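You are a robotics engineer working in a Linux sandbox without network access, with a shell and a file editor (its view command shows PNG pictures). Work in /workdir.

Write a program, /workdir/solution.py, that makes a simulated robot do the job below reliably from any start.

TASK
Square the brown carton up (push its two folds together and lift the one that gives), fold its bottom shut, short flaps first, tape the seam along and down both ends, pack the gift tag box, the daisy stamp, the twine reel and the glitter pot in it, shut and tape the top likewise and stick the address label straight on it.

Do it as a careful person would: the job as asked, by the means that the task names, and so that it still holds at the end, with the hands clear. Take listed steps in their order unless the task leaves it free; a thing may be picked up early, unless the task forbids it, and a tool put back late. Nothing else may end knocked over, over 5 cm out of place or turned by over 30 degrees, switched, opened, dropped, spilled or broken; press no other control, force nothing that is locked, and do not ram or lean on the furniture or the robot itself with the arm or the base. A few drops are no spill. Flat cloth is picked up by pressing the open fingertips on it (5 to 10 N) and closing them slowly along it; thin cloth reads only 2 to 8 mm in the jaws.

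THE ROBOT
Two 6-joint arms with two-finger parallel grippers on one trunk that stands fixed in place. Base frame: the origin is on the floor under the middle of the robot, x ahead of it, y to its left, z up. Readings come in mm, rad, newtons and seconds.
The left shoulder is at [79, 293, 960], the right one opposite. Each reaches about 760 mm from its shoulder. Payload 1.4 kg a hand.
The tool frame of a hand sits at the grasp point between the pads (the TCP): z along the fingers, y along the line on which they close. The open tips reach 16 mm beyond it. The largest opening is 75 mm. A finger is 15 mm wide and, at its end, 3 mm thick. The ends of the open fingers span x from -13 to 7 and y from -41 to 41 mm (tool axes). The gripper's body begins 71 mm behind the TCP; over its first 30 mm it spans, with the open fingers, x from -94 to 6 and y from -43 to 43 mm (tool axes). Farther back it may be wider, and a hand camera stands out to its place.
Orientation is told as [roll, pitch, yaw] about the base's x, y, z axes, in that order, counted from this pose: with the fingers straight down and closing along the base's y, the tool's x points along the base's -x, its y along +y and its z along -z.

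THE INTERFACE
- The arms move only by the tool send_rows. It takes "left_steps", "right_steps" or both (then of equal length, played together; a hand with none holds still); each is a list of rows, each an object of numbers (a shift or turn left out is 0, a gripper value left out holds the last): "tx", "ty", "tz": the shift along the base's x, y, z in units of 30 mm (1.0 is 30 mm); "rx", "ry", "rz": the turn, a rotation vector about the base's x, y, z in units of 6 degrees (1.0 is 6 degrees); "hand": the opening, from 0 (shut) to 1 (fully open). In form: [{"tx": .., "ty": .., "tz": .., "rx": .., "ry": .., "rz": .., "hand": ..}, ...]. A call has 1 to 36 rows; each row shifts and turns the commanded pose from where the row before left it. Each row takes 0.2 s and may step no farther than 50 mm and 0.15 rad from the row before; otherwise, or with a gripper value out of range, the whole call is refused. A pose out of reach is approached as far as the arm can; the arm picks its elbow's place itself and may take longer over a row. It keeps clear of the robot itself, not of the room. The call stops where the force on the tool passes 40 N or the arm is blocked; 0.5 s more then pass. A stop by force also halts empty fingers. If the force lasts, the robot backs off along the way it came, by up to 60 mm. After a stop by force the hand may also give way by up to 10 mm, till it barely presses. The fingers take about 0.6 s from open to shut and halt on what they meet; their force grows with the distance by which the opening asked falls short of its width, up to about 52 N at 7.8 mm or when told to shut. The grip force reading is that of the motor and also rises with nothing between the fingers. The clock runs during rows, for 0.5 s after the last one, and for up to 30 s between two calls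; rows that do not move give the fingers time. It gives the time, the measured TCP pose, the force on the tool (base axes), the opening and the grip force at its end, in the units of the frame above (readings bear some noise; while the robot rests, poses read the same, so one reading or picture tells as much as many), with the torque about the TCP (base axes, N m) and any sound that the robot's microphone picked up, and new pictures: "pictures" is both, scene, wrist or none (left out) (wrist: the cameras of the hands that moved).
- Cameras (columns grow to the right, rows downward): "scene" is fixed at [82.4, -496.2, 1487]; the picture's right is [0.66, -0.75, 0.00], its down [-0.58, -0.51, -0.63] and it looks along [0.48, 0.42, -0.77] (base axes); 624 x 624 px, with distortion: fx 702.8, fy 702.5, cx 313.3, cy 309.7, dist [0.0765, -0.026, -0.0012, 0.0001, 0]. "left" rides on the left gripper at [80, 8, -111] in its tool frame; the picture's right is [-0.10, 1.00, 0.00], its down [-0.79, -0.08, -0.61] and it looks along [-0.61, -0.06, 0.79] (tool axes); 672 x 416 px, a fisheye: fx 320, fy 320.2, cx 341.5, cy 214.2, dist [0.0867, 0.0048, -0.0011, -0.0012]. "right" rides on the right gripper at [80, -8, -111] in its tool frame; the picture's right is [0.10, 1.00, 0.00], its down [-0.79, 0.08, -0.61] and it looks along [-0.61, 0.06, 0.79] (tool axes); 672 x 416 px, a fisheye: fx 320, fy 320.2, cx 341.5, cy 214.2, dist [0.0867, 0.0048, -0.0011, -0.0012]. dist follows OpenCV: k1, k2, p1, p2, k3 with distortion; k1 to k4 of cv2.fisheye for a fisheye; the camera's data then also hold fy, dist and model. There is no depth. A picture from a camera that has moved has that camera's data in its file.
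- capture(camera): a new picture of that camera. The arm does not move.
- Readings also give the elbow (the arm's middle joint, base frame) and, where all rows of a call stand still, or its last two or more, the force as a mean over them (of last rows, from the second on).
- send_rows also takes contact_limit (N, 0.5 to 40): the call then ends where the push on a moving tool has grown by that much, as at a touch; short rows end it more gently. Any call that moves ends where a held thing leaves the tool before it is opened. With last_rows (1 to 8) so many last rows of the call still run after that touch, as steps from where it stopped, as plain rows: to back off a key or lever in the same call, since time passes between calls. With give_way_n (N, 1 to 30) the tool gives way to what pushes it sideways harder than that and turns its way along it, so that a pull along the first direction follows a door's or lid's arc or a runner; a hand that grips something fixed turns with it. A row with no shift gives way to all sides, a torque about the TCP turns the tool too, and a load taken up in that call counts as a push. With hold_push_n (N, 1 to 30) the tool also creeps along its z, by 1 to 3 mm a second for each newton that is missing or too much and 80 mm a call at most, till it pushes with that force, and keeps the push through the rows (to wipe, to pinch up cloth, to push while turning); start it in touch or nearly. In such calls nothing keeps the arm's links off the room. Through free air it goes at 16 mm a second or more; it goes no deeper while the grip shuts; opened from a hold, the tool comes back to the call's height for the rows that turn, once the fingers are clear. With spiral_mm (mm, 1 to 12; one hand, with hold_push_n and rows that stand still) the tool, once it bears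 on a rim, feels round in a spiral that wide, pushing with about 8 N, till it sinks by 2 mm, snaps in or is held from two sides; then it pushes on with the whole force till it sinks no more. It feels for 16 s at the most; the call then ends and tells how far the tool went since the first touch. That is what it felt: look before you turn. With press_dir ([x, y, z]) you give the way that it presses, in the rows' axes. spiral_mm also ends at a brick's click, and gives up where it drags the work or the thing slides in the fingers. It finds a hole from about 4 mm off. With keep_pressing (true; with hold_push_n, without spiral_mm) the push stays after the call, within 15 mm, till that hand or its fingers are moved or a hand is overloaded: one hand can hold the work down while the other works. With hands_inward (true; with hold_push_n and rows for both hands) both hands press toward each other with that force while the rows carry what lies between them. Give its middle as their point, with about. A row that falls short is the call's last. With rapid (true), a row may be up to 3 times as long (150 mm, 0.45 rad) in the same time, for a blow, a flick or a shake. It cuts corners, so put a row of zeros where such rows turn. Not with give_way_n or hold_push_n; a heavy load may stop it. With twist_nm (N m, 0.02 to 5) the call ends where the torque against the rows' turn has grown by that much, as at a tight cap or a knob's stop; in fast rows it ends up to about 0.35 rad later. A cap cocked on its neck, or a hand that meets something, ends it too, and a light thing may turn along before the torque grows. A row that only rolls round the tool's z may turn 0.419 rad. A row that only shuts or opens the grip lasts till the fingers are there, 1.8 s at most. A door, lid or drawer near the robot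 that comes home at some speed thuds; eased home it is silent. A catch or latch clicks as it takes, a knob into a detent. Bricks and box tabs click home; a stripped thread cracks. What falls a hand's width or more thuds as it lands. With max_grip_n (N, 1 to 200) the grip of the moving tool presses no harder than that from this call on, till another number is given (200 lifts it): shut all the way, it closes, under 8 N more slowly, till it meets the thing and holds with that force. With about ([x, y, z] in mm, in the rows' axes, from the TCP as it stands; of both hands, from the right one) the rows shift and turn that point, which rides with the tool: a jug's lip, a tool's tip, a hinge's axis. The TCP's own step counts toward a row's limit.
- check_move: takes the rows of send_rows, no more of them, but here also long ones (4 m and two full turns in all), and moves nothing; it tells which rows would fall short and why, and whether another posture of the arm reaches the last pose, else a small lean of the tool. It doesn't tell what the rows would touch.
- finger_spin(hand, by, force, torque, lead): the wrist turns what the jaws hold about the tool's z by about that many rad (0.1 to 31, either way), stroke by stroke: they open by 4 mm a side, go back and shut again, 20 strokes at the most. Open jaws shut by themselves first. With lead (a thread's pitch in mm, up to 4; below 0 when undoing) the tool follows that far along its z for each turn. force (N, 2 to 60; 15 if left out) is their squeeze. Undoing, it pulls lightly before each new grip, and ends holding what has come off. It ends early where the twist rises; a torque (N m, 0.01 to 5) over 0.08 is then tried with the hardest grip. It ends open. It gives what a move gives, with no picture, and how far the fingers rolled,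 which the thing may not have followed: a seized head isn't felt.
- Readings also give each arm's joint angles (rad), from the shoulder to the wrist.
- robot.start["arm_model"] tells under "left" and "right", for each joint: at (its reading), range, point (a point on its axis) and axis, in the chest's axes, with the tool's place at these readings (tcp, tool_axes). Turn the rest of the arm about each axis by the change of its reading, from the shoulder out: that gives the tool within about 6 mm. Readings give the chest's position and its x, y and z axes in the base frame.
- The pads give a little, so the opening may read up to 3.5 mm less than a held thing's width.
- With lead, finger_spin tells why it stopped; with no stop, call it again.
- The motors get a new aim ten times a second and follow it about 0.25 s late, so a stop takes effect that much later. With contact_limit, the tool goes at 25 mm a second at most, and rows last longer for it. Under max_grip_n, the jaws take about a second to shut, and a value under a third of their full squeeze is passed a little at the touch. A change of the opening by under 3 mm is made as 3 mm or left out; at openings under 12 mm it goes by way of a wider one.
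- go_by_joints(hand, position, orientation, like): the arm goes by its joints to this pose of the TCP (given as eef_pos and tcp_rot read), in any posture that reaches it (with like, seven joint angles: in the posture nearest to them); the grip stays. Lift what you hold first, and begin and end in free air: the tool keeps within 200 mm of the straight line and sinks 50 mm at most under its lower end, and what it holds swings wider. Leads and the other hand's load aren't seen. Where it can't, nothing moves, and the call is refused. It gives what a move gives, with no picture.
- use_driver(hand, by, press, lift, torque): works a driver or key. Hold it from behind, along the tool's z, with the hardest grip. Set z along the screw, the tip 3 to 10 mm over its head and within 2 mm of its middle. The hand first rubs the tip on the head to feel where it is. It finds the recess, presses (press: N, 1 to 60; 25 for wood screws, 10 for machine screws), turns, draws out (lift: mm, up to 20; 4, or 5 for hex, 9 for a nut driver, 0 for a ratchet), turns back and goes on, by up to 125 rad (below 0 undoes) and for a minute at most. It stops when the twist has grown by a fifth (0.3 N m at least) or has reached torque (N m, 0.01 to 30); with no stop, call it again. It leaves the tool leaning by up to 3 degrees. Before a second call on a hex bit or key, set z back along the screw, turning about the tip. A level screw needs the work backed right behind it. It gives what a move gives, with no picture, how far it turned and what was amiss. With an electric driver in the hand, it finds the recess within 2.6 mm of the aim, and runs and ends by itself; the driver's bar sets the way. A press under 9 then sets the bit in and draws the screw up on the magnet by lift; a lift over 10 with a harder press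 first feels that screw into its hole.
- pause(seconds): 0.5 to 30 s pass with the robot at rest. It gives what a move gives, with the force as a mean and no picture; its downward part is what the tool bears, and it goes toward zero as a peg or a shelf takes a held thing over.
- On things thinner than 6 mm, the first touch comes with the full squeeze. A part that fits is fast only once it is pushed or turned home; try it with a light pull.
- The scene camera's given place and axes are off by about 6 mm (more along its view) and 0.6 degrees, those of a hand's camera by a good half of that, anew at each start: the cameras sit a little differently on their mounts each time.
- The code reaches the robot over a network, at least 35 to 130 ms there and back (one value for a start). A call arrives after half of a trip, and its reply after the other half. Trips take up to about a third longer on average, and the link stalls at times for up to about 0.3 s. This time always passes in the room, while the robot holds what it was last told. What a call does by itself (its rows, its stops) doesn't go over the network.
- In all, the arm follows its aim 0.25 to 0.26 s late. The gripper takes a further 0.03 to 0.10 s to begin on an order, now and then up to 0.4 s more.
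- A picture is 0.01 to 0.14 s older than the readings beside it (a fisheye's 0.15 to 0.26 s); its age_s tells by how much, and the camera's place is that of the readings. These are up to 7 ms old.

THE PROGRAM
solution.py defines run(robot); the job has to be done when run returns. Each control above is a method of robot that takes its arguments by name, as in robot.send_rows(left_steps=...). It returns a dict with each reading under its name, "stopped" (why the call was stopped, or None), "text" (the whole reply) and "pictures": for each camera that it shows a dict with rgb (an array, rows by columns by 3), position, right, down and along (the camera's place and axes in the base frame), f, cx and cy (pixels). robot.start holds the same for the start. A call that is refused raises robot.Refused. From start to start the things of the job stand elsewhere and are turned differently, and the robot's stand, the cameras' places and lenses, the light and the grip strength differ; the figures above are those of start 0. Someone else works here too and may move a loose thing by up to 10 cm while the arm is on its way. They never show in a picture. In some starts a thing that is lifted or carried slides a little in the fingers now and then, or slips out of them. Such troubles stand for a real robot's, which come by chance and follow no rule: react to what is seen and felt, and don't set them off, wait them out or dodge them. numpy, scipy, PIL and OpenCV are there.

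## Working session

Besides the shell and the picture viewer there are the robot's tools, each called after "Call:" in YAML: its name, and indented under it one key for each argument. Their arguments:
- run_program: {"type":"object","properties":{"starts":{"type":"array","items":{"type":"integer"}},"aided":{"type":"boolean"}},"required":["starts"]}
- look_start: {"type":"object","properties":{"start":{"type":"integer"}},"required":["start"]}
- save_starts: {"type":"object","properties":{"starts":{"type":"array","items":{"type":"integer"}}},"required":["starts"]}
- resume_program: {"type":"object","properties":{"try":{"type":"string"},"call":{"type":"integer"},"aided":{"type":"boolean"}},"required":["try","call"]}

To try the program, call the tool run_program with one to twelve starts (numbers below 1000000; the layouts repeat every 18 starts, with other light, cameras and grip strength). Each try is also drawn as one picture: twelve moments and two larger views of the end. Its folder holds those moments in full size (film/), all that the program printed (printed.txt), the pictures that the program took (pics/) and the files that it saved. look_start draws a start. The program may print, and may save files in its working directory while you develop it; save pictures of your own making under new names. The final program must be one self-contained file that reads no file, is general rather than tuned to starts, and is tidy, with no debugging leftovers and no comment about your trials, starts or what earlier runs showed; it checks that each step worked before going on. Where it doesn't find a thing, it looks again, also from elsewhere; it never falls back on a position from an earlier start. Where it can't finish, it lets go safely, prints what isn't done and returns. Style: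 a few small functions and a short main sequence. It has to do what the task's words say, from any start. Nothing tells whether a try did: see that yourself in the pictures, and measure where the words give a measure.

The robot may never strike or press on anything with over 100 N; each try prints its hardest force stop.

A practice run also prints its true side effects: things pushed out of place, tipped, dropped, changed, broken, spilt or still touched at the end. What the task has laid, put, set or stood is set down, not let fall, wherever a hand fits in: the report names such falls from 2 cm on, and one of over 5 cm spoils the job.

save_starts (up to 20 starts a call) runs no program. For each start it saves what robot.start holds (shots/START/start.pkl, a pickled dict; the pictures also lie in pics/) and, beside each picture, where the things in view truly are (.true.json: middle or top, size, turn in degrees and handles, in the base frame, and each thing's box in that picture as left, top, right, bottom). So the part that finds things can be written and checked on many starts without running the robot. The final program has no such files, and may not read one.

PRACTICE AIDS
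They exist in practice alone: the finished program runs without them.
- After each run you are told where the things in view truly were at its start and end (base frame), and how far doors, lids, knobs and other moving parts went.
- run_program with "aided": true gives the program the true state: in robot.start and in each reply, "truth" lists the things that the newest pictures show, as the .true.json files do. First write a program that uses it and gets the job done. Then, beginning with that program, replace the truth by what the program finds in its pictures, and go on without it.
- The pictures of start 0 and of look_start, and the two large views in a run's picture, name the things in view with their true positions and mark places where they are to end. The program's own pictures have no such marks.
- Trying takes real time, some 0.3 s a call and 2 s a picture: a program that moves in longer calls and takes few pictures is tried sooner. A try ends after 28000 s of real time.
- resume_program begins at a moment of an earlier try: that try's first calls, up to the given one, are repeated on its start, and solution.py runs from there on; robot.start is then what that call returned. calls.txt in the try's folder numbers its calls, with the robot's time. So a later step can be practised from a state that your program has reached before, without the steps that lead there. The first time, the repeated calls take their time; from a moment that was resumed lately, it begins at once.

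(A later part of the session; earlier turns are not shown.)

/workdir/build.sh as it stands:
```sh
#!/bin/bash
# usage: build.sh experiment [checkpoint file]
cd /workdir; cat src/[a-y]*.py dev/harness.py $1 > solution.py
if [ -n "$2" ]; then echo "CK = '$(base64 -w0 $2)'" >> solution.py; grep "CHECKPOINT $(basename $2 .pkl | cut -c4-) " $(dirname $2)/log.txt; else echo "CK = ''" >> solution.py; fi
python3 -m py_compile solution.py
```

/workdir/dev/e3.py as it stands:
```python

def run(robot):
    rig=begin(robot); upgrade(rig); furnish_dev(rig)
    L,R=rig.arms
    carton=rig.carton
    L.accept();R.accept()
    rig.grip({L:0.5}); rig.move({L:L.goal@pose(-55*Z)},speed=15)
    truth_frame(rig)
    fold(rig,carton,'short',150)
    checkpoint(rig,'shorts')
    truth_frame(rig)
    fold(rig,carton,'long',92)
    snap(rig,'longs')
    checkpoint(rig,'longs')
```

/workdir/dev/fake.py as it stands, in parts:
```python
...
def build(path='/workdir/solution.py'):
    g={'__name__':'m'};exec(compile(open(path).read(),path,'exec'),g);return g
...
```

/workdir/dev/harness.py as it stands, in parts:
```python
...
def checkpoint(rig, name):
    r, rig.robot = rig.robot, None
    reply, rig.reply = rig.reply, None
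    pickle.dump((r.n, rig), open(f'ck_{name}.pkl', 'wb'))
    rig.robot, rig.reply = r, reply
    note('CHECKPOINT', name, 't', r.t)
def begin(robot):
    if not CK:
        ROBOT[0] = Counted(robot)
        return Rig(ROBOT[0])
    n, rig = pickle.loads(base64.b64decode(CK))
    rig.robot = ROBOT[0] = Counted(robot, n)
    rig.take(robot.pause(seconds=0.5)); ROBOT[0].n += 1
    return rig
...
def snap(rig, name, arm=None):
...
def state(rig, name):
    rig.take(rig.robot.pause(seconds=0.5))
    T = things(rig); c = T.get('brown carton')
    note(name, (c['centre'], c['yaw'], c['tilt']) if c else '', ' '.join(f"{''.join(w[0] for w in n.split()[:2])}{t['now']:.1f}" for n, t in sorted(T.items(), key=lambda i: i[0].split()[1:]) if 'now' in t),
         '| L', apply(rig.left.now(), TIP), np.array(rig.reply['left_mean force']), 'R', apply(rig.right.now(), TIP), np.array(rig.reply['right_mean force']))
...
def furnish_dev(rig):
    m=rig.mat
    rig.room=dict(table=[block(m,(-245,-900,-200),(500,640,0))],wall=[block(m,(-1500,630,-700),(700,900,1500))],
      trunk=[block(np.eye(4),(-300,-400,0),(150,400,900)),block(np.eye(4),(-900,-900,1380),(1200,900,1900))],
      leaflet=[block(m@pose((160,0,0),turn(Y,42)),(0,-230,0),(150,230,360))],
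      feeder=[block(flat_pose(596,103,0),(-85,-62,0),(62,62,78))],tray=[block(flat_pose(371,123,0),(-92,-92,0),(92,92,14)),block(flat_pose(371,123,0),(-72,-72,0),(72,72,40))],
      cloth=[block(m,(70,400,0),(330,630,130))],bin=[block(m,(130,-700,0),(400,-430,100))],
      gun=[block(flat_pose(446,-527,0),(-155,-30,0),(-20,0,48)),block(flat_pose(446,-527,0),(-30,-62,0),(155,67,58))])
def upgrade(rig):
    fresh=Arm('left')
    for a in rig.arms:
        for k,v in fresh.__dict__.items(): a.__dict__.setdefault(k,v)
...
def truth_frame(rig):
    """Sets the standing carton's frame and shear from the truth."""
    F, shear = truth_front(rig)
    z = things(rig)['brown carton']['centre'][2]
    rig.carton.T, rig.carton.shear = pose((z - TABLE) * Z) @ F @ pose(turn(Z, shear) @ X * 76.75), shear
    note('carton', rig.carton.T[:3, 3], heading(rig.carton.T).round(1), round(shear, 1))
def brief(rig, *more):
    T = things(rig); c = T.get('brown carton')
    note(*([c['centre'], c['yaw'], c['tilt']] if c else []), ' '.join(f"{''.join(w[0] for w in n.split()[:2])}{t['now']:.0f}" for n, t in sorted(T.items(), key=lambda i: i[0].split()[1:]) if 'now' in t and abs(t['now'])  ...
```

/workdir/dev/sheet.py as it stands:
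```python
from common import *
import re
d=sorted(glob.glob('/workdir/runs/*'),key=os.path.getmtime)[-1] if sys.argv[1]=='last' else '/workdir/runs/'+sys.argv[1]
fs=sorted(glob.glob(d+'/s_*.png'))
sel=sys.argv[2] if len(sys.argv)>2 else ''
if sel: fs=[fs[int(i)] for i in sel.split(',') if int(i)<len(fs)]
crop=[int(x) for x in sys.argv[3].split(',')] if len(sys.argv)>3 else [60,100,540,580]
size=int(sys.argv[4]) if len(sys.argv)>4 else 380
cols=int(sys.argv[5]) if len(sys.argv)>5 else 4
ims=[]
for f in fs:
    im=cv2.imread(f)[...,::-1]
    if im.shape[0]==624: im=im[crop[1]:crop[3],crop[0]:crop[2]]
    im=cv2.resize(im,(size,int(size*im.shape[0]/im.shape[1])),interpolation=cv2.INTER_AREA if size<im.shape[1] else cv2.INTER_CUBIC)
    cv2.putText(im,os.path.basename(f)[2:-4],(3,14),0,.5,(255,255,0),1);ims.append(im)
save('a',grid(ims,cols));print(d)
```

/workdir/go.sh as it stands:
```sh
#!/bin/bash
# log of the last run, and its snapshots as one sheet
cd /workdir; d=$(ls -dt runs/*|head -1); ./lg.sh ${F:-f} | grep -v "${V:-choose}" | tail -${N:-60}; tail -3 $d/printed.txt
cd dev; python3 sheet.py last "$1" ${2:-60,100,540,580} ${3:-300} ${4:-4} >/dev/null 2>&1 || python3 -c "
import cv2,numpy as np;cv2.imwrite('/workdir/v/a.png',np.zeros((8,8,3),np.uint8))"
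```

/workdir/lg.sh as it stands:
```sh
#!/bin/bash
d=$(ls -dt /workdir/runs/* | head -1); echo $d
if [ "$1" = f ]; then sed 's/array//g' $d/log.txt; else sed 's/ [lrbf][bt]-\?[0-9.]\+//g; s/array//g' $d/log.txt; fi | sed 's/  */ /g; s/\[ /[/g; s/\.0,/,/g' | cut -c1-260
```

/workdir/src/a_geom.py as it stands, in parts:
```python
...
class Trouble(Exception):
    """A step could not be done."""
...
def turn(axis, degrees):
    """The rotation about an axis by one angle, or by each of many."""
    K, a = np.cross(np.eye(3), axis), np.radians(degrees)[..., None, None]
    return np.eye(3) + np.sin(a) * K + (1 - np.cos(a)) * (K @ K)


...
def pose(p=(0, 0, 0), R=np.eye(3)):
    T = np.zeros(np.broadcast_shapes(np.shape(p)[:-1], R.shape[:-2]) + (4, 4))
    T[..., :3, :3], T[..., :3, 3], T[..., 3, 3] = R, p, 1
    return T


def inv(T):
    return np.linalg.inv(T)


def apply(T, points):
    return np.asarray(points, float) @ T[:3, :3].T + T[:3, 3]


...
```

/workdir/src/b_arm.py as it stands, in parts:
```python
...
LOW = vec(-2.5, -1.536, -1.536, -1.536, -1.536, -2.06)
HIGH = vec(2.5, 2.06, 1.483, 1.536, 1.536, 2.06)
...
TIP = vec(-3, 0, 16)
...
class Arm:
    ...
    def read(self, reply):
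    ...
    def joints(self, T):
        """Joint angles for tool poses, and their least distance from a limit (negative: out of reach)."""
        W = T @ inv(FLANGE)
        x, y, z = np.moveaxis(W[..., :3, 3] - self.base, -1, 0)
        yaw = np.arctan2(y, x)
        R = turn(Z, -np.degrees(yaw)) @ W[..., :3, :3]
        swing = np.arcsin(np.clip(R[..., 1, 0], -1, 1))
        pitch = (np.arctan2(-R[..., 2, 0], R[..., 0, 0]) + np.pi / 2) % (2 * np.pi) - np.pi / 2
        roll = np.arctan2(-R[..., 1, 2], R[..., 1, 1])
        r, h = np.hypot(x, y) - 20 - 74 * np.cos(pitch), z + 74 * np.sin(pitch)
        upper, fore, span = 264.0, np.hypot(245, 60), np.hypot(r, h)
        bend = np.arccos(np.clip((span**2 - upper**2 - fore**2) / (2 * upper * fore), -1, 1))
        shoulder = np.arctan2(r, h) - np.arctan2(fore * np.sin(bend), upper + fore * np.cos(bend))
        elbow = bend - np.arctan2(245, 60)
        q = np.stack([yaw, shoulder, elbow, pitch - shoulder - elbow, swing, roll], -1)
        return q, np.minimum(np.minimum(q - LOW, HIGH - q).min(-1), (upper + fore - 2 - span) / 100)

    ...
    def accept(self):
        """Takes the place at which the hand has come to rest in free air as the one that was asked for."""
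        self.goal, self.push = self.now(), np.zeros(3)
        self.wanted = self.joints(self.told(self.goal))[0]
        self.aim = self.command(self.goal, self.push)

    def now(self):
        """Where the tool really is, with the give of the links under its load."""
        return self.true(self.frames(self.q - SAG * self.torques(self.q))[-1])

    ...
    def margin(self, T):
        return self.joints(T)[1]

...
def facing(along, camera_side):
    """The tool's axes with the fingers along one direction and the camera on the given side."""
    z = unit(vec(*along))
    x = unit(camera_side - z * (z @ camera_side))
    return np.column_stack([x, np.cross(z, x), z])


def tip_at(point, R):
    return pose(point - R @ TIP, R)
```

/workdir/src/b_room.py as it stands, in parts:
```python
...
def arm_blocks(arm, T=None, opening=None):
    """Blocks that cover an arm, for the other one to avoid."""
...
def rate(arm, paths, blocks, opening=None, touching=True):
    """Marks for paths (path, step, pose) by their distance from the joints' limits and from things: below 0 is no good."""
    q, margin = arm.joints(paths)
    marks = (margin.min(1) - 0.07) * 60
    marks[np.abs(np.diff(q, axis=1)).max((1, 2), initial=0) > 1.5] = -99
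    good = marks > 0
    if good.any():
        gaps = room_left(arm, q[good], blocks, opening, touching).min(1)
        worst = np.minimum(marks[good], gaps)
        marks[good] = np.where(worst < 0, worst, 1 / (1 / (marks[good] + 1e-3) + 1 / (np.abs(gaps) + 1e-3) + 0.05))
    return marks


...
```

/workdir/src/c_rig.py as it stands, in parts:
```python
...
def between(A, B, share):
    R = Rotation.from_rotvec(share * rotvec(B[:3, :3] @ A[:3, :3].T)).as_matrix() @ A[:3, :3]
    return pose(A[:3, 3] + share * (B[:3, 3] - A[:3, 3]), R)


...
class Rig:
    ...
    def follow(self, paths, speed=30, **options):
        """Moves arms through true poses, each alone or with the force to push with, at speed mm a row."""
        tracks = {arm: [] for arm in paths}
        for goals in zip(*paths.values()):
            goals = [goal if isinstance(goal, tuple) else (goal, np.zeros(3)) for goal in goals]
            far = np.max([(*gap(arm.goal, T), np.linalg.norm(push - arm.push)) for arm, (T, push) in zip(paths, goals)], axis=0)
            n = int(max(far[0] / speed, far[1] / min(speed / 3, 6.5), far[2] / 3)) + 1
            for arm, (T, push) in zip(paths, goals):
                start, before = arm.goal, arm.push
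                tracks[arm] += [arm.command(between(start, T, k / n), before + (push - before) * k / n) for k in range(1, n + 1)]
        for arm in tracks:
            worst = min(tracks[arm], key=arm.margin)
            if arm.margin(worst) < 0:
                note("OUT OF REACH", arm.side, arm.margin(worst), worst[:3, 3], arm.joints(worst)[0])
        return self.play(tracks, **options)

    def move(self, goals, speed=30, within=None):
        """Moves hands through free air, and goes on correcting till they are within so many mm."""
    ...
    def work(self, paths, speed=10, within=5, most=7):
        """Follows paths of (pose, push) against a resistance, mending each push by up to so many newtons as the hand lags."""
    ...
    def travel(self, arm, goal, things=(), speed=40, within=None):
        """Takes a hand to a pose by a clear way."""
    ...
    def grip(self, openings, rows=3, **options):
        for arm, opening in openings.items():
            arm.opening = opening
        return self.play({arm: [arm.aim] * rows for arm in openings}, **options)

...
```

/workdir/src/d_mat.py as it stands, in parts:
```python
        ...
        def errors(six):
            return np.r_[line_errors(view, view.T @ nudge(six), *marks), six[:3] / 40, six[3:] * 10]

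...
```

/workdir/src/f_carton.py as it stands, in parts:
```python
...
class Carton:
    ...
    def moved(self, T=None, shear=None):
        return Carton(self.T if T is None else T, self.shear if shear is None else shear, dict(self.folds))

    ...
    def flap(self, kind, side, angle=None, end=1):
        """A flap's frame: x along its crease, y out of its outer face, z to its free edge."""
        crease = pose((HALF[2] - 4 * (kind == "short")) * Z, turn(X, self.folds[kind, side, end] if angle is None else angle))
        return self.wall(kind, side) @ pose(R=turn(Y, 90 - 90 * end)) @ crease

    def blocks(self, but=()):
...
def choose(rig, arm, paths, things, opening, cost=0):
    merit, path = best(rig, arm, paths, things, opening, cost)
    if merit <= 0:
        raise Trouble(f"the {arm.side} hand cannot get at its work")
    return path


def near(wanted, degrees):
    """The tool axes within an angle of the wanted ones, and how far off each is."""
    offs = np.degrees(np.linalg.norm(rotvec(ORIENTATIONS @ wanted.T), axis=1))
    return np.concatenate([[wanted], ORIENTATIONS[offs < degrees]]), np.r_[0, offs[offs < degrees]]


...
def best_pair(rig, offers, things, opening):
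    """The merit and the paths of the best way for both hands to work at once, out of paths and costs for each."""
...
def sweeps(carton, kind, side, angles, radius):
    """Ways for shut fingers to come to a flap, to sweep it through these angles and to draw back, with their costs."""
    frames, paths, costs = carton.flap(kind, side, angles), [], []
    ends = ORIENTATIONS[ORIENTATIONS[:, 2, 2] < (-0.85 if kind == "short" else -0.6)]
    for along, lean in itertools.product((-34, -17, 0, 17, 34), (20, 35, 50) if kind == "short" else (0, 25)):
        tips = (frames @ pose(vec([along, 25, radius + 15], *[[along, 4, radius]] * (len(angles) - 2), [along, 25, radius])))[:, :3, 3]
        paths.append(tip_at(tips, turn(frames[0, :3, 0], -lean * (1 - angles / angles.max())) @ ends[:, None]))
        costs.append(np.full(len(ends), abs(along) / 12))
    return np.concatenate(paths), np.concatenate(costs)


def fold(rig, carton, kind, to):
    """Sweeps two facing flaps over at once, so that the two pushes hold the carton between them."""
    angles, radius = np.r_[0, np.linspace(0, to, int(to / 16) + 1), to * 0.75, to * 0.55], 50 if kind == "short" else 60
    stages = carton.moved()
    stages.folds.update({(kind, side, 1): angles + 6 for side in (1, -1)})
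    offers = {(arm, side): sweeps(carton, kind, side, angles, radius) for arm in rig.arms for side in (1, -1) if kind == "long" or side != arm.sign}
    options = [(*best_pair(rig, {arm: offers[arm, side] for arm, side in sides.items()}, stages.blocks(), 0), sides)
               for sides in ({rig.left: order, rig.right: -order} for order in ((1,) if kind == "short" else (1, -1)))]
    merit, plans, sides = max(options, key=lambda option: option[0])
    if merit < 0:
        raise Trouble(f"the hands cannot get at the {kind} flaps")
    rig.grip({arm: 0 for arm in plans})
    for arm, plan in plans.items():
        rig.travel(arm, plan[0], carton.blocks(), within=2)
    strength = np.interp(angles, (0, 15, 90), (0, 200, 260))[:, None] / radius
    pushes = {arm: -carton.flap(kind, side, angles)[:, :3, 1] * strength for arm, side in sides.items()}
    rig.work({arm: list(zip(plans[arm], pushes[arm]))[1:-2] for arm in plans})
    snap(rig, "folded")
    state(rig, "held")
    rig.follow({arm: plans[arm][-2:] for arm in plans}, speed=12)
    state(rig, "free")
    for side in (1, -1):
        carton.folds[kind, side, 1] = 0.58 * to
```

```bash
cd /workdir; python3 - <<'E'
s=open('src/b_arm.py').read()
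s=s.replace("""        return q, np.minimum(np.minimum(q - LOW, HIGH - q).min(-1), (upper + fore - 2 - span) / 100)""",
"""        low, high = LOW + np.maximum(self.errors[:6], 0), HIGH + np.minimum(self.errors[:6], 0)
        return q, np.minimum(np.minimum(q - low, high - q).min(-1), (upper + fore - 2 - span) / 100)""")
open('src/b_arm.py','w').write(s)
s=open('src/b_room.py').read()
s=s.replace("(margin.min(1) - 0.07) * 60","(margin.min(1) - 0.04) * 60")
open('src/b_room.py','w').write(s)
s=open('src/c_rig.py').read()
s=s.replace("if arm.margin(worst) < 0:","if arm.margin(worst) < -0.05:")
open('src/c_rig.py','w').write(s)
E
./build.sh dev/e3.py runs/040_start16/ck_square.pkl; cd dev; python3 fake.py; python3 -c "
from fake import *
g=build();n,rig=pickle.loads(g['base64'].b64decode(g['CK']))
for a in rig.arms: print(np.degrees(a.errors[:6]),a.errors[12:15])"
```

```text
[106] CHECKPOINT square t 168.2
pair left 101 of 9720 3.7
pair right 87 of 9720 3.7
pair merit 100.73480590874341 [('l', array([  4.7, -70. , -71.2]), array([  5. , -42.6, -90.3]), array([  0.1,  71.3, -70.1])), ('r', array([  0.7,  57.4, -81.9]), array([  0.3,  27.1, -96.2]), array([-96.6,  21.4,  14.2]))]
pair left 35 of 14880 1.5
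pair right 3609 of 14880 7.2
pair merit 110.6219936555256 [('l', array([ -6.3, -76.3, -64.3]), array([ -6.3, -76.3, -64.3]), array([-99.8,   2.9,   6.3])), ('r', array([ 75.7,  26.7, -59.7]), array([ 59.3,  25.8, -76.2]), array([ 16.3, -96.1, -22.3]))]
pair left 2154 of 14880 7.4
pair right 85 of 14880 1.2
pair merit 111.07415030673174 [('l', array([ 73.8, -44. , -51.3]), array([ 59.6, -44.7, -66.7]), array([55.8, 82.4,  9.7])), ('r', array([  5.4,  16.5, -98.5]), array([  5.4,  16.5, -98.5]), array([-26.3,  95.4,  14.6]))]
OUT OF REACH right -0.08575737889780033 [ 456.2 -132.8 1006.3] [ 0.2  0.6 -0.7  1.6  0.2  1.5]
OUT OF REACH right -0.07179474488184745 [ 456.5 -134.2 1011.5] [ 0.2  0.6 -0.6  1.6  0.2  1.5]
OUT OF REACH right -0.08575737889780233 [ 456.2 -132.8 1006.3] [ 0.2  0.6 -0.7  1.6  0.2  1.5]
OUT OF REACH right -0.07179474488184812 [ 456.5 -134.2 1011.5] [ 0.2  0.6 -0.6  1.6  0.2  1.5]
OUT OF REACH right -0.085757378897803 [ 456.2 -132.8 1006.3] [ 0.2  0.6 -0.7  1.6  0.2  1.5]
robot time 61.90000000000002 cpu 11.10251235961914 bad 5
[-0.1 -0.5  0.2  1.5  2.1 -2.2] [-5.1 -1.3 -1. ]
[ 0.4 -0.4 -0.7 -3.1 -1.3  2.4] [-25.5  -2.5   0.4]
```

Call:
resume_program:
  try: "runs/040_start16"
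  call: 106
  aided: true

```text
start 16: the program ran to its end; ended at 251 s after 62 calls; force stops 0; side effects: none; picture: runs/042_start16/film.png
truly, at the start (base frame, mm): brown carton middle [425.0, -140.0, 742.0], turned -90.0 degrees; gift tag box middle [422.0, 160.0, 758.0], turned -90.0 degrees; brown carton inside top [380.0, -140.0, 818.0], turned -90.0 degrees; daisy stamp middle [338.0, 83.0, 756.0], turned -90.0 degrees; twine reel middle [338.0, 167.0, 761.0], turned -90.0 degrees; glitter pot middle [422.0, 75.0, 761.0], turned -90.0 degrees; address label middle [579.0, 105.0, 815.0], turned -90.0 degrees; brown carton left bottom flap middle [340.0, -110.0, 748.0], turned to 0.0 degrees (shut 90.0, open 0.0); brown carton front bottom flap middle [336.0, -140.0, 742.0], turned to 0.0 degrees (shut 90.0, open 0.0); picking tray middle [380.0, 125.0, 746.0], turned -90.0 degrees; brown carton left wall middle [425.0, -110.0, 748.0], turned to 2.0 degrees (shut 90.0, open 0.0); brown carton back bottom flap middle [336.0, -290.0, 751.0], turned to 0.0 degrees (shut 90.0, open 0.0); brown carton left top flap middle [510.0, -110.0, 748.0], turned to 0.0 degrees (shut 90.0, open 0.0); brown carton back wall middle [425.0, -290.0, 751.0], turned to 178.0 degrees (shut 90.0, open 0.0); brown carton front top flap middle [514.0, -140.0, 742.0], turned to 0.0 degrees (shut 90.0, open 0.0); brown carton right bottom flap middle [340.0, -320.0, 744.0], turned to -0.0 degrees (shut 90.0, open 0.0)
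truly, at the end (base frame, mm): brown carton middle [219.0, -103.0, 860.0], turned -105.0 degrees; gift tag box middle [422.0, 160.0, 758.0], turned -90.0 degrees; brown carton inside top [294.0, -122.0, 903.0], turned -105.0 degrees; daisy stamp middle [338.0, 83.0, 756.0], turned -90.0 degrees; twine reel middle [338.0, 167.0, 761.0], turned -90.0 degrees; glitter pot middle [422.0, 75.0, 761.0], turned -90.0 degrees; address label middle [579.0, 105.0, 815.0], turned -90.0 degrees; brown carton front bottom flap middle [222.0, -102.0, 949.0], turned to 1.2 degrees (shut 90.0, open 0.0); brown carton left bottom flap middle [294.0, -62.0, 943.0], turned to -1.3 degrees (shut 90.0, open 0.0); brown carton back bottom flap middle [308.0, -227.0, 949.0], turned to 1.6 degrees (shut 90.0, open 0.0); brown carton right bottom flap middle [236.0, -267.0, 947.0], turned to 0.5 degrees (shut 90.0, open 0.0); brown carton left wall middle [292.0, -63.0, 858.0], turned to 49.0 degrees (shut 90.0, open 0.0); brown carton back wall middle [307.0, -228.0, 860.0], turned to 131.0 degrees (shut 90.0, open 0.0); brown carton right wall middle [234.0, -268.0, 863.0], turned to 49.0 degrees (shut 90.0, open 0.0); brown carton left top flap middle [302.0, -56.0, 776.0], turned to -23.0 degrees (shut 90.0, open 0.0); brown carton front top flap middle [217.0, -105.0, 771.0], turned to 0.4 degrees (shut 90.0, open 0.0)
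truly, parts that move: brown carton left bottom flap turns from 90 (shut) to 0 (open) degrees: 0 at the start, -6.1 to 5.6 on the way, -1.3 at the end; brown carton front bottom flap turns from 90 (shut) to 0 (open) degrees: 0 at the start, -6.7 to 2 on the way, 1.2 at the end; brown carton left wall turns from 90 (shut) to 0 (open) degrees: 2 at the start, 2 to 86.3 on the way, 49 at the end; brown carton back bottom flap turns from 90 (shut) to 0 (open) degrees: 0 at the start, -12.3 to 1.6 on the way, 1.6 at the end; brown carton left top flap turns from 90 (shut) to 0 (open) degrees: 0 at the start, -26.4 to 0 on the way, -23 at the end; brown carton back wall turns from 90 (shut) to 0 (open) degrees: 178 at the start, 93.7 to 178 on the way, 131 at the end; brown carton front top flap turns from 90 (shut) to 0 (open) degrees: 0 at the start, 0 to 3.7 on the way, 0.4 at the end; brown carton right bottom flap turns from 90 (shut) to 0 (open) degrees: -0 at the start, -0.1 to 12.4 on the way, 0.5 at the end
```

```bash
cd /workdir; V="pair\|OUT OF" ./go.sh
```

```text
/workdir/runs/042_start16
[110] carton [345.7 -133.5 866. ] 3.0 -4.1
[114] [278, -130, 866.0] -87.0 90 lw84 l [-0.7 -0.3 -2.2] [0. 0. 0.] r [-0.1 -0.2 -0.6] [0. 0. 0.]
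[117] [252, -107, 866.0] -72.0 90 lw55 l [1.9 5.1 0.2] [0.4 -1.1 -0.5] r [1.1 -5.3 0.3] [0.1 0.9 -0.5]
[120] [255, -102, 867.0] -72.0 90 rb3 lb5 lw52 l [-0.2 -4. 3.5] [0.2 -1.3 -1.4] r [-1.4 3.8 1.9] [-0.2 1.2 -1. ]
[123] [262, -90, 866.0] -69.0 90 rb5 lb6 bb-2 fb-3 lw40 l [-0.9 -6. 1.7] [0.2 -2.6 -2.8] r [-0.8 3.4 1.3] [-0.4 2.5 -2. ]
[126] [281, -78, 866.0] -64.0 90 rb8 lb3 bb-6 lw23 l [-2. -4.2 -2.5] [0.8 -4.7 -6.1] r [-0.7 1.2 -0.6] [-1.2 3.3 -4.1]
[129] [293, -72, 866.0] -61.0 90 rb9 bb-8 lb3 lw14 l [-2.2 -5.5 -9.3] [1.3 -5.7 -9.7] r [-9. 2.4 -7.7] [-3. 3.9 -9.3]
[132] [284, -79, 866.0] -59.0 103 bb-12 rb12 lb2 bt-37 lt-10 lw7 l [-8.6 -10.3 -11.3] [0.7 -3.6 -10.4] r [-15.4 1.7 -3.6] [-3.5 1.6 -10.6]
[135] [282, -83, 867.0] -58.0 107 bb-12 rb12 fb-3 lb4 bt-43 rt2 lt-20 lw7 l [-12.7 -10.7 -21.4] [0.1 -1.7 -10.4] r [-18.1 1.9 -7.4] [-3.9 -0.1 -10. ]
[138] [254, -120, 853.0] -55.0 132 bb-5 fb-4 rb5 bt-61 l [-13.2 -9.1 3.1] [-3.4 -1.3 -7.4] r [17.7 5.3 7.3] [-0. 2.2 -2.1]
[141] [254, -119, 852.0] -55.0 133 bb-5 rb5 fb-7 bt-63 l [-10.7 -4.1 -6.4] [-4.6 0.2 -5.5] r [4.6 0.6 0.4] [3.2 0. 1.6]
[142] folded ([254, -119, 852.0], -55, 133) bb-5 rb5 fb-7 lb1 bt-63 rt0 ft4 bw178 rw2 lw2 | L [367.3 -51.5 878.1] [9. 2.2 8.2] R [313.3 -211.6 871.3] [-4.2 -1.1 1.8]
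[143] held ([254, -119, 852.0], -55, 133) bb-5.1 rb5.2 fb-6.7 lb1.0 bt-63.2 rt0.1 ft3.7 bw178.0 rw2.0 lw2.0 | L [367.3 -51.5 878.1] [7.4 3.6 7.3] R [313.4 -212. 871.3] [-5. -1.2 0.8]
[145] free ([253, -119, 879.0], -57, 126) fb-1.3 lb1.3 rb1.5 bb-1.1 rt0.1 bt-32.7 ft1.7 rw17.9 bw162.1 lw17.9 | L [356. -74.3 941.2] [1.5 -2.7 -0.4] R [317.4 -192.3 944. ] [-0.3 0.7 -2.2]
[145] CHECKPOINT shorts t 217.9
[146] carton [303.6 -169.4 879. ] 33.0 -72.1
[150] [227, -151, 865.0] -75.0 94 lt-21 lw35 l [-0.5 2.3 -3. ] [0. 0. 0.] r [-1.4 -1.8 -1.2] [0. 0. 0.]
[153] [227, -138, 861.0] -83.0 91 lt-21 lw37 l [-3.6 -3.9 5.2] [-0.4 0.2 0.8] r [5.5 3.4 3.1] [-0.3 -0.8 0.1]
[155] [227, -138, 861.0] -83.0 91 lt-21 lw37 l [2.7 2.5 0.9] [-0.9 0.4 0.4] r [-2.6 0.3 -1.7] [0.3 -0.1 -1. ]
[158] [226, -124, 861.0] -91.0 92 lt-21 bt-32 lw38 l [3.2 -1.1 4.4] [-0. 0.4 0. ] r [-0.8 -0.7 1.3] [0.2 -0. -1.5]
[160] [226, -110, 862.0] -102.0 92 lt-21 bt-32 lw42 l [2.5 2.1 0.4] [0. 0. -0.5] r [-2.4 -0.8 -0.3] [0.5 0.2 -1.8]
[163] [215, -106, 862.0] -108.0 92 lb-6 bt-32 lt-26 lw47 l [3. 8.1 -9.1] [0.9 0.5 -2.4] r [-5. -1.6 -1.8] [0.3 0.2 -2.5]
[164] folded ([215, -106, 862.0], -108, 92) lb-6 bb2 fb2 rb0 bt-32 lt-26 bw133 lw47 rw47 | L [291.4 -96.3 941. ] [-2.9 -1.5 6. ] R [317.7 -249. 933.7] [0.5 1.3 0.2]
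[165] held ([215, -105, 862.0], -108, 92) lb-6.1 bb1.6 fb2.0 rb0.5 bt-31.8 lt-26.4 bw132.9 lw47.1 rw47.1 | L [291.4 -96.3 941. ] [-2.3 -1.5 7. ] R [317.7 -249. 933.7] [1.3 0.6 0.9]
[167] free ([219, -103, 860.0], -105, 91) fb1.2 lb-1.3 bb1.6 rb0.5 lt-23.0 ft0.4 lw49.0 bw131.0 rw49.0 | L [269.5 -104.8 984.3] [-0.3 2.9 -1.9] R [337.4 -233.8 987.9] [-2.8 -1.3 -2.2]
[168] longs ([219, -103, 860.0], -105, 91) fb1 lb-1 bb2 rb0 lt-23 ft0 lw49 bw131 rw49 | L [269.5 -104.8 984.3] [-0.3 2.2 -1.3] R [337.4 -233.8 987.9] [-3.3 -1.6 -1.6]
[168] CHECKPOINT longs t 250.7
```

View /workdir/v/a.png

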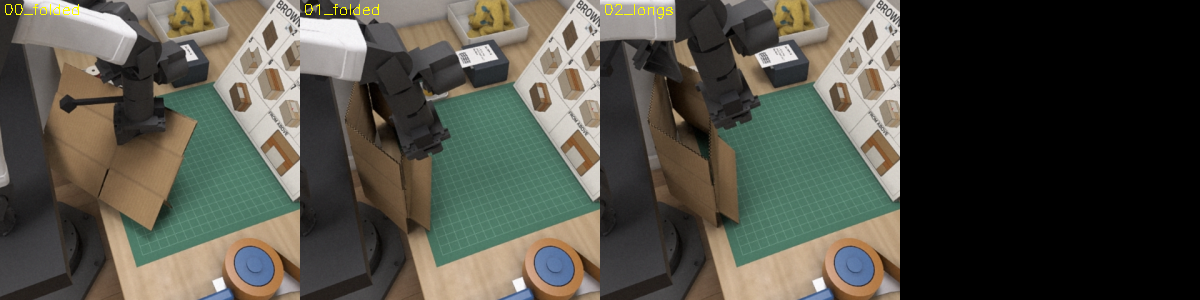

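```bash
cd /workdir; python3 - <<'E'
s=open('src/f_carton.py').read()
i=s.index('def fold(')
s=s[:i]+'''def sweep_angles(to):
    return np.r_[0, np.linspace(0, to, int(to / 16) + 1), to * 0.75, to * 0.55]


def sweep_pushes(carton, kind, side, angles, radius):
    return -carton.flap(kind, side, angles)[:, :3, 1] * np.interp(angles, (0, 15, 90), (0, 200, 260))[:, None] / radius


def fold_short(rig, arm, carton, pinched, to=150, radius=55):
    """Sweeps a short flap far enough over to stay level. The other hand has the other flap in a pinch, or backs its wall."""
    other, side, angles = rig.other(arm), -arm.sign, sweep_angles(to)
    stages = carton.moved()
    stages.folds["short", side, 1] = angles + 6
    paths, costs = sweeps(carton, "short", side, angles, radius)
    plans = {arm: choose(rig, arm, paths, stages.blocks() + arm_blocks(other) * pinched, 0, costs)}
    if pinched:
        plans[other] = [other.goal] * len(angles)
    else:
        wall = carton.wall("short", -side)
        tips = apply(wall, [(0, 25, 50), *[(0, 3, 36)] * (len(angles) - 2), (0, 25, 50)])
        axes, offs = near(facing(-wall[:3, 1] - Z, Z), 60)
        plans[other] = choose(rig, other, tip_at(tips, axes[:, None]), stages.blocks() + arm_blocks(arm, plans[arm], 0), 0, offs / 8)
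    for hand in [arm] if pinched else [other, arm]:
        rig.grip({hand: 0})
        rig.travel(hand, plans[hand][0], carton.blocks(), within=2)
    pushes = sweep_pushes(carton, "short", side, angles, radius)
    backing = -pushes * (1, 1, 0) * (pinched | (angles < 90))[:, None]
    rig.work({arm: list(zip(plans[arm], pushes))[1:-2], other: list(zip(plans[other], backing))[1:-2]})
    snap(rig, "folded")
    rig.follow({hand: plan[-2:] for hand, plan in plans.items()}, speed=12)
    state(rig, "free")
    carton.folds["short", side, 1] = 85


def fold_long(rig, carton, to=92, radius=64):
    """Sweeps both long flaps over at once, so that the two pushes hold the carton between them."""
    angles, stages = sweep_angles(to), carton.moved()
    stages.folds.update({("long", side, 1): np.minimum(angles + 6, 90) for side in (1, -1)})
    offers = {side: sweeps(carton, "long", side, angles, radius) for side in (1, -1)}
    options = [(*best_pair(rig, {arm: offers[side] for arm, side in sides.items()}, stages.blocks(), 0), sides)
               for sides in ({rig.left: order, rig.right: -order} for order in (1, -1))]
    merit, plans, sides = max(options, key=lambda option: option[0])
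    if merit < 0:
        raise Trouble("the hands cannot get at the long flaps")
    rig.grip({arm: 0 for arm in plans})
    for arm, plan in plans.items():
        rig.travel(arm, plan[0], carton.blocks(), within=2)
    rig.work({arm: list(zip(plans[arm], sweep_pushes(carton, "long", side, angles, radius)))[1:-2] for arm, side in sides.items()})
    snap(rig, "folded")
    checkpoint(rig, "held")
    rig.follow({arm: plans[arm][-2:] for arm in plans}, speed=12)
    state(rig, "free")
    carton.folds.update({("long", side, 1): 48 for side in (1, -1)})
'''
s=s.replace("""    for along, lean in itertools.product((-34, -17, 0, 17, 34), (20, 35, 50) if kind == "short" else (0, 25)):""","""    for along, lean in itertools.product((-12, 0, 12), (20, 35, 50) if kind == "short" else (0, 25)):""")
open('src/f_carton.py','w').write(s)
E
cat > dev/e3.py <<'E'

def run(robot):
    rig=begin(robot); upgrade(rig); furnish_dev(rig)
    L,R=rig.arms
    carton=rig.carton
    L.accept();R.accept()
    F=carton.wall('short',1)
    rig.follow({L:[F@pose(R=turn(Z,7))@inv(F)@L.goal]},speed=8); L.accept()
    truth_frame(rig)
    fold_short(rig,R,carton,True)
    rig.grip({L:0.5}); rig.move({L:L.goal@pose(-55*Z)},speed=15)
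    truth_frame(rig)
    checkpoint(rig,'one')
    fold_short(rig,L,carton,False)
    truth_frame(rig)
    checkpoint(rig,'shorts')
    fold_long(rig,carton)
    snap(rig,'longs')
    checkpoint(rig,'longs')
E
./build.sh dev/e3.py runs/040_start16/ck_square.pkl; cd dev; python3 fake.py
```

```text
[106] CHECKPOINT square t 168.2
choose right 21 of 5832 mark 1.6 along [  5.8  49.2 -86.9] cam [  0.6 -87.  -49.2]
choose left 68 of 5832 mark 3.4 along [ 16.7 -56.5 -80.8] cam [-49.5  66.1 -56.4]
choose right 129 of 398 mark 4.3 along [  0.9  70.7 -70.7] cam [ 0.9 70.7 70.7]
pair left 77 of 8928 2.1
pair right 2211 of 8928 6.1
pair merit 106.00825972376185 [('l', array([ -6.3, -76.3, -64.3]), array([ -6.3, -76.3, -64.3]), array([ 23. ,  61.6, -75.4])), ('r', array([ 59.4,  24.6, -76.6]), array([ 59.4,  24.6, -76.6]), array([ 28.7, -95.4,  -8.4]))]
pair left 1397 of 8928 6.1
pair right 618 of 8928 2.6
pair merit 109.9282589252153 [('l', array([ 75.9, -23.3, -60.8]), array([ 59.4, -24.2, -76.8]), array([44.9, 86.3, 23. ])), ('r', array([  5.9,  33.7, -94. ]), array([  5.9,  33.7, -94. ]), array([-26.8,  91.2,  31. ]))]
robot time 92.00000000000001 cpu 5.652641296386719 bad 0
```

Call:
resume_program:
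  try: "runs/040_start16"
  call: 106
  aided: true

```text
start 16: the program crashed; ended at 281 s after 90 calls; force stops 0; side effects: carton back bottom is still touched; picture: runs/043_start16/film.png
truly, at the start (base frame, mm): brown carton middle [425.0, -140.0, 742.0], turned -90.0 degrees; gift tag box middle [422.0, 160.0, 758.0], turned -90.0 degrees; brown carton inside top [380.0, -140.0, 818.0], turned -90.0 degrees; daisy stamp middle [338.0, 83.0, 756.0], turned -90.0 degrees; twine reel middle [338.0, 167.0, 761.0], turned -90.0 degrees; glitter pot middle [422.0, 75.0, 761.0], turned -90.0 degrees; address label middle [579.0, 105.0, 815.0], turned -90.0 degrees; brown carton left bottom flap middle [340.0, -110.0, 748.0], turned to 0.0 degrees (shut 90.0, open 0.0); brown carton front bottom flap middle [336.0, -140.0, 742.0], turned to 0.0 degrees (shut 90.0, open 0.0); picking tray middle [380.0, 125.0, 746.0], turned -90.0 degrees; brown carton left wall middle [425.0, -110.0, 748.0], turned to 2.0 degrees (shut 90.0, open 0.0); brown carton back bottom flap middle [336.0, -290.0, 751.0], turned to 0.0 degrees (shut 90.0, open 0.0); brown carton left top flap middle [510.0, -110.0, 748.0], turned to 0.0 degrees (shut 90.0, open 0.0); brown carton back wall middle [425.0, -290.0, 751.0], turned to 178.0 degrees (shut 90.0, open 0.0); brown carton front top flap middle [514.0, -140.0, 742.0], turned to 0.0 degrees (shut 90.0, open 0.0); brown carton right bottom flap middle [340.0, -320.0, 744.0], turned to -0.0 degrees (shut 90.0, open 0.0)
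truly, at the end (base frame, mm): brown carton middle [266.0, -214.0, 866.0], turned -41.0 degrees; gift tag box middle [422.0, 160.0, 758.0], turned -90.0 degrees; brown carton inside top [316.0, -155.0, 911.0], turned -41.0 degrees; daisy stamp middle [338.0, 83.0, 756.0], turned -90.0 degrees; twine reel middle [338.0, 167.0, 761.0], turned -90.0 degrees; glitter pot middle [422.0, 75.0, 761.0], turned -90.0 degrees; address label middle [579.0, 105.0, 815.0], turned -90.0 degrees; brown carton back bottom flap middle [387.0, -107.0, 954.0], turned to -11.1 degrees (shut 90.0, open 0.0); brown carton left bottom flap middle [249.0, -100.0, 950.0], turned to 12.7 degrees (shut 90.0, open 0.0); brown carton right bottom flap middle [400.0, -227.0, 950.0], turned to 12.5 degrees (shut 90.0, open 0.0); brown carton back wall middle [382.0, -113.0, 866.0], turned to 98.8 degrees (shut 90.0, open 0.0); brown carton front bottom flap middle [261.0, -219.0, 955.0], turned to -11.5 degrees (shut 90.0, open 0.0); brown carton left wall middle [243.0, -94.0, 866.0], turned to 81.2 degrees (shut 90.0, open 0.0); brown carton right wall middle [405.0, -233.0, 866.0], turned to 81.2 degrees (shut 90.0, open 0.0); brown carton back top flap middle [385.0, -110.0, 778.0], turned to -7.3 degrees (shut 90.0, open 0.0); brown carton left top flap middle [243.0, -93.0, 781.0], turned to -0.5 degrees (shut 90.0, open 0.0)
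truly, parts that move: brown carton left bottom flap turns from 90 (shut) to 0 (open) degrees: 0 at the start, 0 to 32.2 on the way, 12.7 at the end; brown carton front bottom flap turns from 90 (shut) to 0 (open) degrees: 0 at the start, -25.8 to 0 on the way, -11.5 at the end; brown carton left wall turns from 90 (shut) to 0 (open) degrees: 2 at the start, 2 to 88.7 on the way, 81.2 at the end; brown carton back bottom flap turns from 90 (shut) to 0 (open) degrees: 0 at the start, -25.5 to 0 on the way, -11.1 at the end; brown carton left top flap turns from 90 (shut) to 0 (open) degrees: 0 at the start, -1.4 to 4.7 on the way, -0.5 at the end; brown carton back wall turns from 90 (shut) to 0 (open) degrees: 178 at the start, 91.3 to 178 on the way, 98.8 at the end; brown carton front top flap turns from 90 (shut) to 0 (open) degrees: 0 at the start, -1 to 5.4 on the way, 5.4 at the end; brown carton right bottom flap turns from 90 (shut) to 0 (open) degrees: -0 at the start, -0.1 to 30.5 on the way, 12.5 at the end
Traceback (most recent call last):
  File "solution.py", line 1144, in run
    fold_long(rig,carton)
    ~~~~~~~~~^^^^^^^^^^^^
  File "solution.py", line 971, in fold_long
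    rig.work({arm: list(zip(plans[arm], sweep_pushes(carton, "long", side, angles, radius)))[1:-2] for arm, side in sides.items()})
    ~~~~~~~~^^^^^^^^^^^^^^^^^^^^^^^^^^^^^^^^^^^^^^^^^^^^^^^^^^^^^^^^^^^^^^^^^^^^^^^^^^^^^^^^^^^^^^^^^^^^^^^^^^^^^^^^^^^^^^^^^^^^^^^
  File "solution.py", line 459, in work
    raise Trouble(f"a hand was stopped at work: {stopped}")
job.Trouble: a hand was stopped at work: stopped in row 3 (left hand): the arm was blocked; the commanded pose is now the measured one
```

```bash
cd /workdir; V="pair\|OUT OF\|choose" ./go.sh
```

```text
/workdir/runs/043_start16
[109] carton [351.4 -125.4 866. ] 7.0 -1.3
[112] [284, -131, 866.0] -83.0 90 lw89 r [-0.9 1.3 -1.3] [0. 0. 0.] l [-0.3 0.4 -0.6] [0. 0. 0.]
[113] [285, -131, 866.0] -83.0 90 rb16 lw89 r [0.1 -0.9 -0. ] [-0.4 3.7 -1.4] l [-0.6 -0. 0. ] [0.3 -3.5 -0.1]
[114] [319, -120, 866.0] -63.0 90 rb14 bb-3 lw69 r [-3. 1.9 0.7] [-0.4 3.4 -2.5] l [0.3 -1.3 0.1] [0.3 -3.2 -0.1]
[117] [323, -113, 866.0] -59.0 90 rb17 fb-8 bb-6 lw64 r [-9.3 4.9 -2.9] [-3. 4.9 -6.5] l [1.9 -1.9 0.3] [0.5 -3. -0.1]
[120] [318, -104, 866.0] -61.0 90 lb4 rb21 fb-12 bb-8 lw64 r [-1.1 9.8 0.5] [-3.4 6.7 -7.8] l [3.8 -8.7 0.3] [1.2 -3.9 -0.5]
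[123] [320, -102, 866.0] -61.0 90 lb4 rb22 fb-12 bb-8 lw64 r [-8.2 13.6 -13.1] [-1.6 5. -9.7] l [2. -10.6 0.1] [2. -5.5 -1.1]
[126] [324, -97, 866.0] -60.0 90 lb4 rb24 fb-16 bb-10 lw62 r [-16.4 11.6 -19.8] [-1. 2.5 -10.8] l [0.3 -13.2 0.7] [1.5 -5.9 -1.2]
[129] [327, -96, 866.0] -59.0 90 lb4 rb30 fb-22 bb-14 lw62 r [-22.4 11. -19.7] [-1.1 0.6 -10.5] l [-0.3 -13.9 1. ] [0.4 -4.8 -0.8]
[132] [327, -96, 866.0] -58.0 89 lb4 rb30 fb-23 bb-14 lw62 r [-20.2 5.9 -27.9] [-0.5 -1.5 -10.2] l [-0.1 -13.6 0.6] [-0.2 -3.7 -0.6]
[135] [329, -95, 865.0] -57.0 89 lb4 rb30 fb-26 bb-14 lw61 r [-22.1 -0.7 -36.9] [0.3 -3.5 -9.3] l [-0.3 -13.1 0.4] [-0.7 -2.9 -0.6]
[136] folded ([329, -95, 865.0], -57, 89) lb4 rb30 fb-26 bb-14 rt0 lt-1 rw61 lw61 bw119 | L [347.2 -2.5 953.3] [2.7 1.4 6. ] R [383.4 -199.8 904.2] [-3.1 0.6 27.3]
[138] free ([318, -100, 869.0], -61, 91) lb6.5 rb19.6 fb-11.7 bb-6.1 rt0.1 lt-1.3 lw66.2 rw66.2 bw113.8 | L [344.2 0.3 953.2] [-1.7 2.9 2.1] R [360.8 -189.5 942.4] [0.1 -0.8 -2.1]
[141] carton [382.4 -87.5 866. ] 30.0 -24.4
[141] CHECKPOINT one t 208.1
[147] [315, -95, 866.0] -59.0 90 rb15 bb-4 fb-12 lw66 l [2.4 -2.2 0.6] [0. 0. 0.] r [-0.4 0.8 2.1] [0. 0. 0.]
[150] [304, -129, 866.0] -34.0 90 rb13 lb3 bb-6 fb-12 lw54 l [-0.9 5.8 -0.4] [0.7 -0.9 -0.6] r [1.2 -5.8 -1.9] [-0.5 1. 0.5]
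[153] [305, -130, 866.0] -34.0 90 rb13 lb3 bb-6 fb-12 lw52 l [-1.5 -1.9 -4.2] [0.7 -1.8 -3.7] r [0.7 -2. 0.1] [-0.3 -1.7 0.7]
[156] [306, -131, 866.0] -33.0 90 rb13 lb4 bb-9 fb-12 bt-2 lw46 l [-4.3 2.1 -8.2] [0.1 -2.3 -8.5] r [-0.5 1.7 0.8] [-0.1 -1.9 1. ]
[157] [304, -132, 866.0] -32.0 90 rb13 lb7 bb-18 fb-11 bt-5 lw43 l [-3. -3.2 -2.4] [-0.2 -1.5 -10.6] r [-2. 2.8 0.5] [-0.1 -2.5 1. ]
[160] [301, -131, 866.0] -33.0 90 rb13 lb8 bb-26 fb-11 bt-5 lw41 l [-0.8 -8.6 0.2] [-0.8 -2.5 -11.3] r [-1.1 3.1 1.4] [-0.5 -1.9 1. ]
[163] [300, -131, 866.0] -32.0 90 rb13 lb10 bb-25 fb-11 bt-7 lw40 l [0. -6.2 -15.1] [-0.4 -1.7 -11.2] r [0.3 3.4 1. ] [-0.6 -0.6 1.1]
[166] [301, -130, 866.0] -32.0 90 rb13 lb11 bb-24 fb-11 bt-7 lw39 l [-0.9 -2.5 -29.5] [-0.1 0.5 -11. ] r [0.1 1.6 0.1] [-0.5 1.4 0.8]
[169] [302, -128, 867.0] -31.0 90 rb13 lb12 bb-24 fb-11 bt-6 lw38 l [-0.8 4.4 -41.3] [-0.1 2.6 -10.4] r [0.6 -0.3 0.1] [-0.3 1.8 0.7]
[172] [274, -102, 881.0] -49.0 97 lb32 rb13 bb-25 fb-20 lt5 lw53 l [4.5 -41.1 -44.7] [-0.2 2.7 -9.2] r [0.8 -2.9 -1.7] [-0.1 0.8 0.6]
[173] folded ([273, -102, 881.0], -49, 97) lb32 rb13 bb-25 fb-20 rt0 bt-2 lt5 rw53 lw53 bw127 | L [339.4 16.4 912. ] [0.6 3.9 24. ] R [435.3 -180.1 903.7] [2.1 -0.9 -0.6]
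[175] free ([276, -125, 870.0], -47, 88) rb12.6 lb16.0 bb-17.5 fb-11.6 rt0.1 lt1.0 rw51.2 lw51.2 bw128.8 | L [343.7 -38.6 940.6] [-0.1 -0.6 -0.1] R [437.4 -203.8 915.9] [-3.9 2. -0.3]
[176] carton [343.5 -121.2 870. ] 43.0 -38.7
[176] CHECKPOINT shorts t 252.3
[183] [262, -174, 866.0] -35.0 90 lb14 fb-12 bb-10 rb13 lw63 l [0.6 -0.5 1. ] [0.2 -0.2 -0.3] r [-5.5 -2. -7.2] [-0.6 -0.1 -1.9]
[186] [249, -184, 866.0] -36.0 90 lb14 bb-6 fb-12 rb13 ft3 lw64 l [-2.6 -5.2 4.3] [0.2 -0.2 -0.3] r [-3.5 -1.2 -11.5] [-2.7 -1.1 -7.6]
[189] [248, -186, 866.0] -36.0 90 lb14 bb-3 rb13 fb-12 ft5 lw64 l [2.5 0.5 2.8] [0.4 -0.3 -0.4] r [-14. -8.5 -19.6] [-3.1 -1.9 -9. ]
[192] [246, -189, 866.0] -36.0 90 bb-3 lb12 rb12 fb-12 bt-7 lw64 l [1.6 6.1 -6.9] [0.9 0.5 -2. ] r [-23.3 -15.9 -33.4] [-3.4 -2.7 -9.6]
[195] [245, -190, 866.0] -36.0 90 bb-7 lb13 rb12 fb-12 bt-8 lw64 l [3.5 15.2 -24.7] [2.8 0.9 -7.5] r [-31.6 -25.2 -47.8] [-3. -3.2 -9.9]
  File "solution.py", line 459, in work
    raise Trouble(f"a hand was stopped at work: {stopped}")
job.Trouble: a hand was stopped at work: stopped in row 3 (left hand): the arm was blocked; the commanded pose is now the measured one
```

View /workdir/v/a.png

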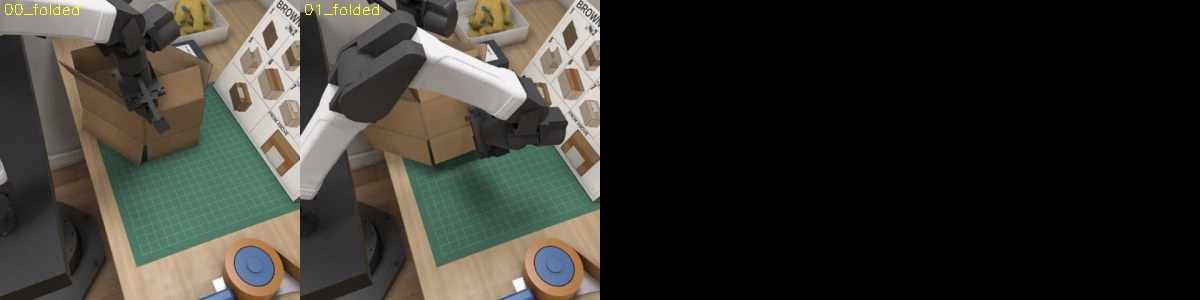

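```bash
cd /workdir; cat > dev/e4.py <<'E'

def run(robot):
    rig=begin(robot); upgrade(rig); furnish_dev(rig)
    L,R=rig.arms
    carton=rig.carton
    L.accept();R.accept()
    F=carton.wall('short',1)
    rig.follow({L:[F@pose(R=turn(Z,7))@inv(F)@L.goal]},speed=8); L.accept()
    truth_frame(rig)
    angles=sweep_angles(150); stages = carton.moved(); stages.folds["short", -1, 1] = angles + 6
    paths,costs=sweeps(carton,'short',-1,angles,55)
    plan=choose(rig,R,paths,stages.blocks()+arm_blocks(L),0,costs)
    pushes=sweep_pushes(carton,'short',-1,angles,55)
    rig.grip({R:0}); rig.travel(R,plan[0],carton.blocks(),within=2)
    rig.follow({R:[plan[1]]},speed=10)
    checkpoint(rig,'at')
    hold=L.goal
    for s in np.arange(1.25,3.6,0.25):
        k=int(s); T=between(plan[k],plan[k+1],s-k); p=pushes[k]+(s-k)*(pushes[k+1]-pushes[k])
        rig.follow({R:[(T,p)],L:[(hold,-p*(1,1,0))]},speed=10)
        brief(rig,s,apply(R.now(),TIP),R.force,L.force)
        if s in (2,2.5,3,3.5): snap(rig,f's{s}')
E
./build.sh dev/e4.py runs/040_start16/ck_square.pkl
```

```text
[106] CHECKPOINT square t 168.2
```

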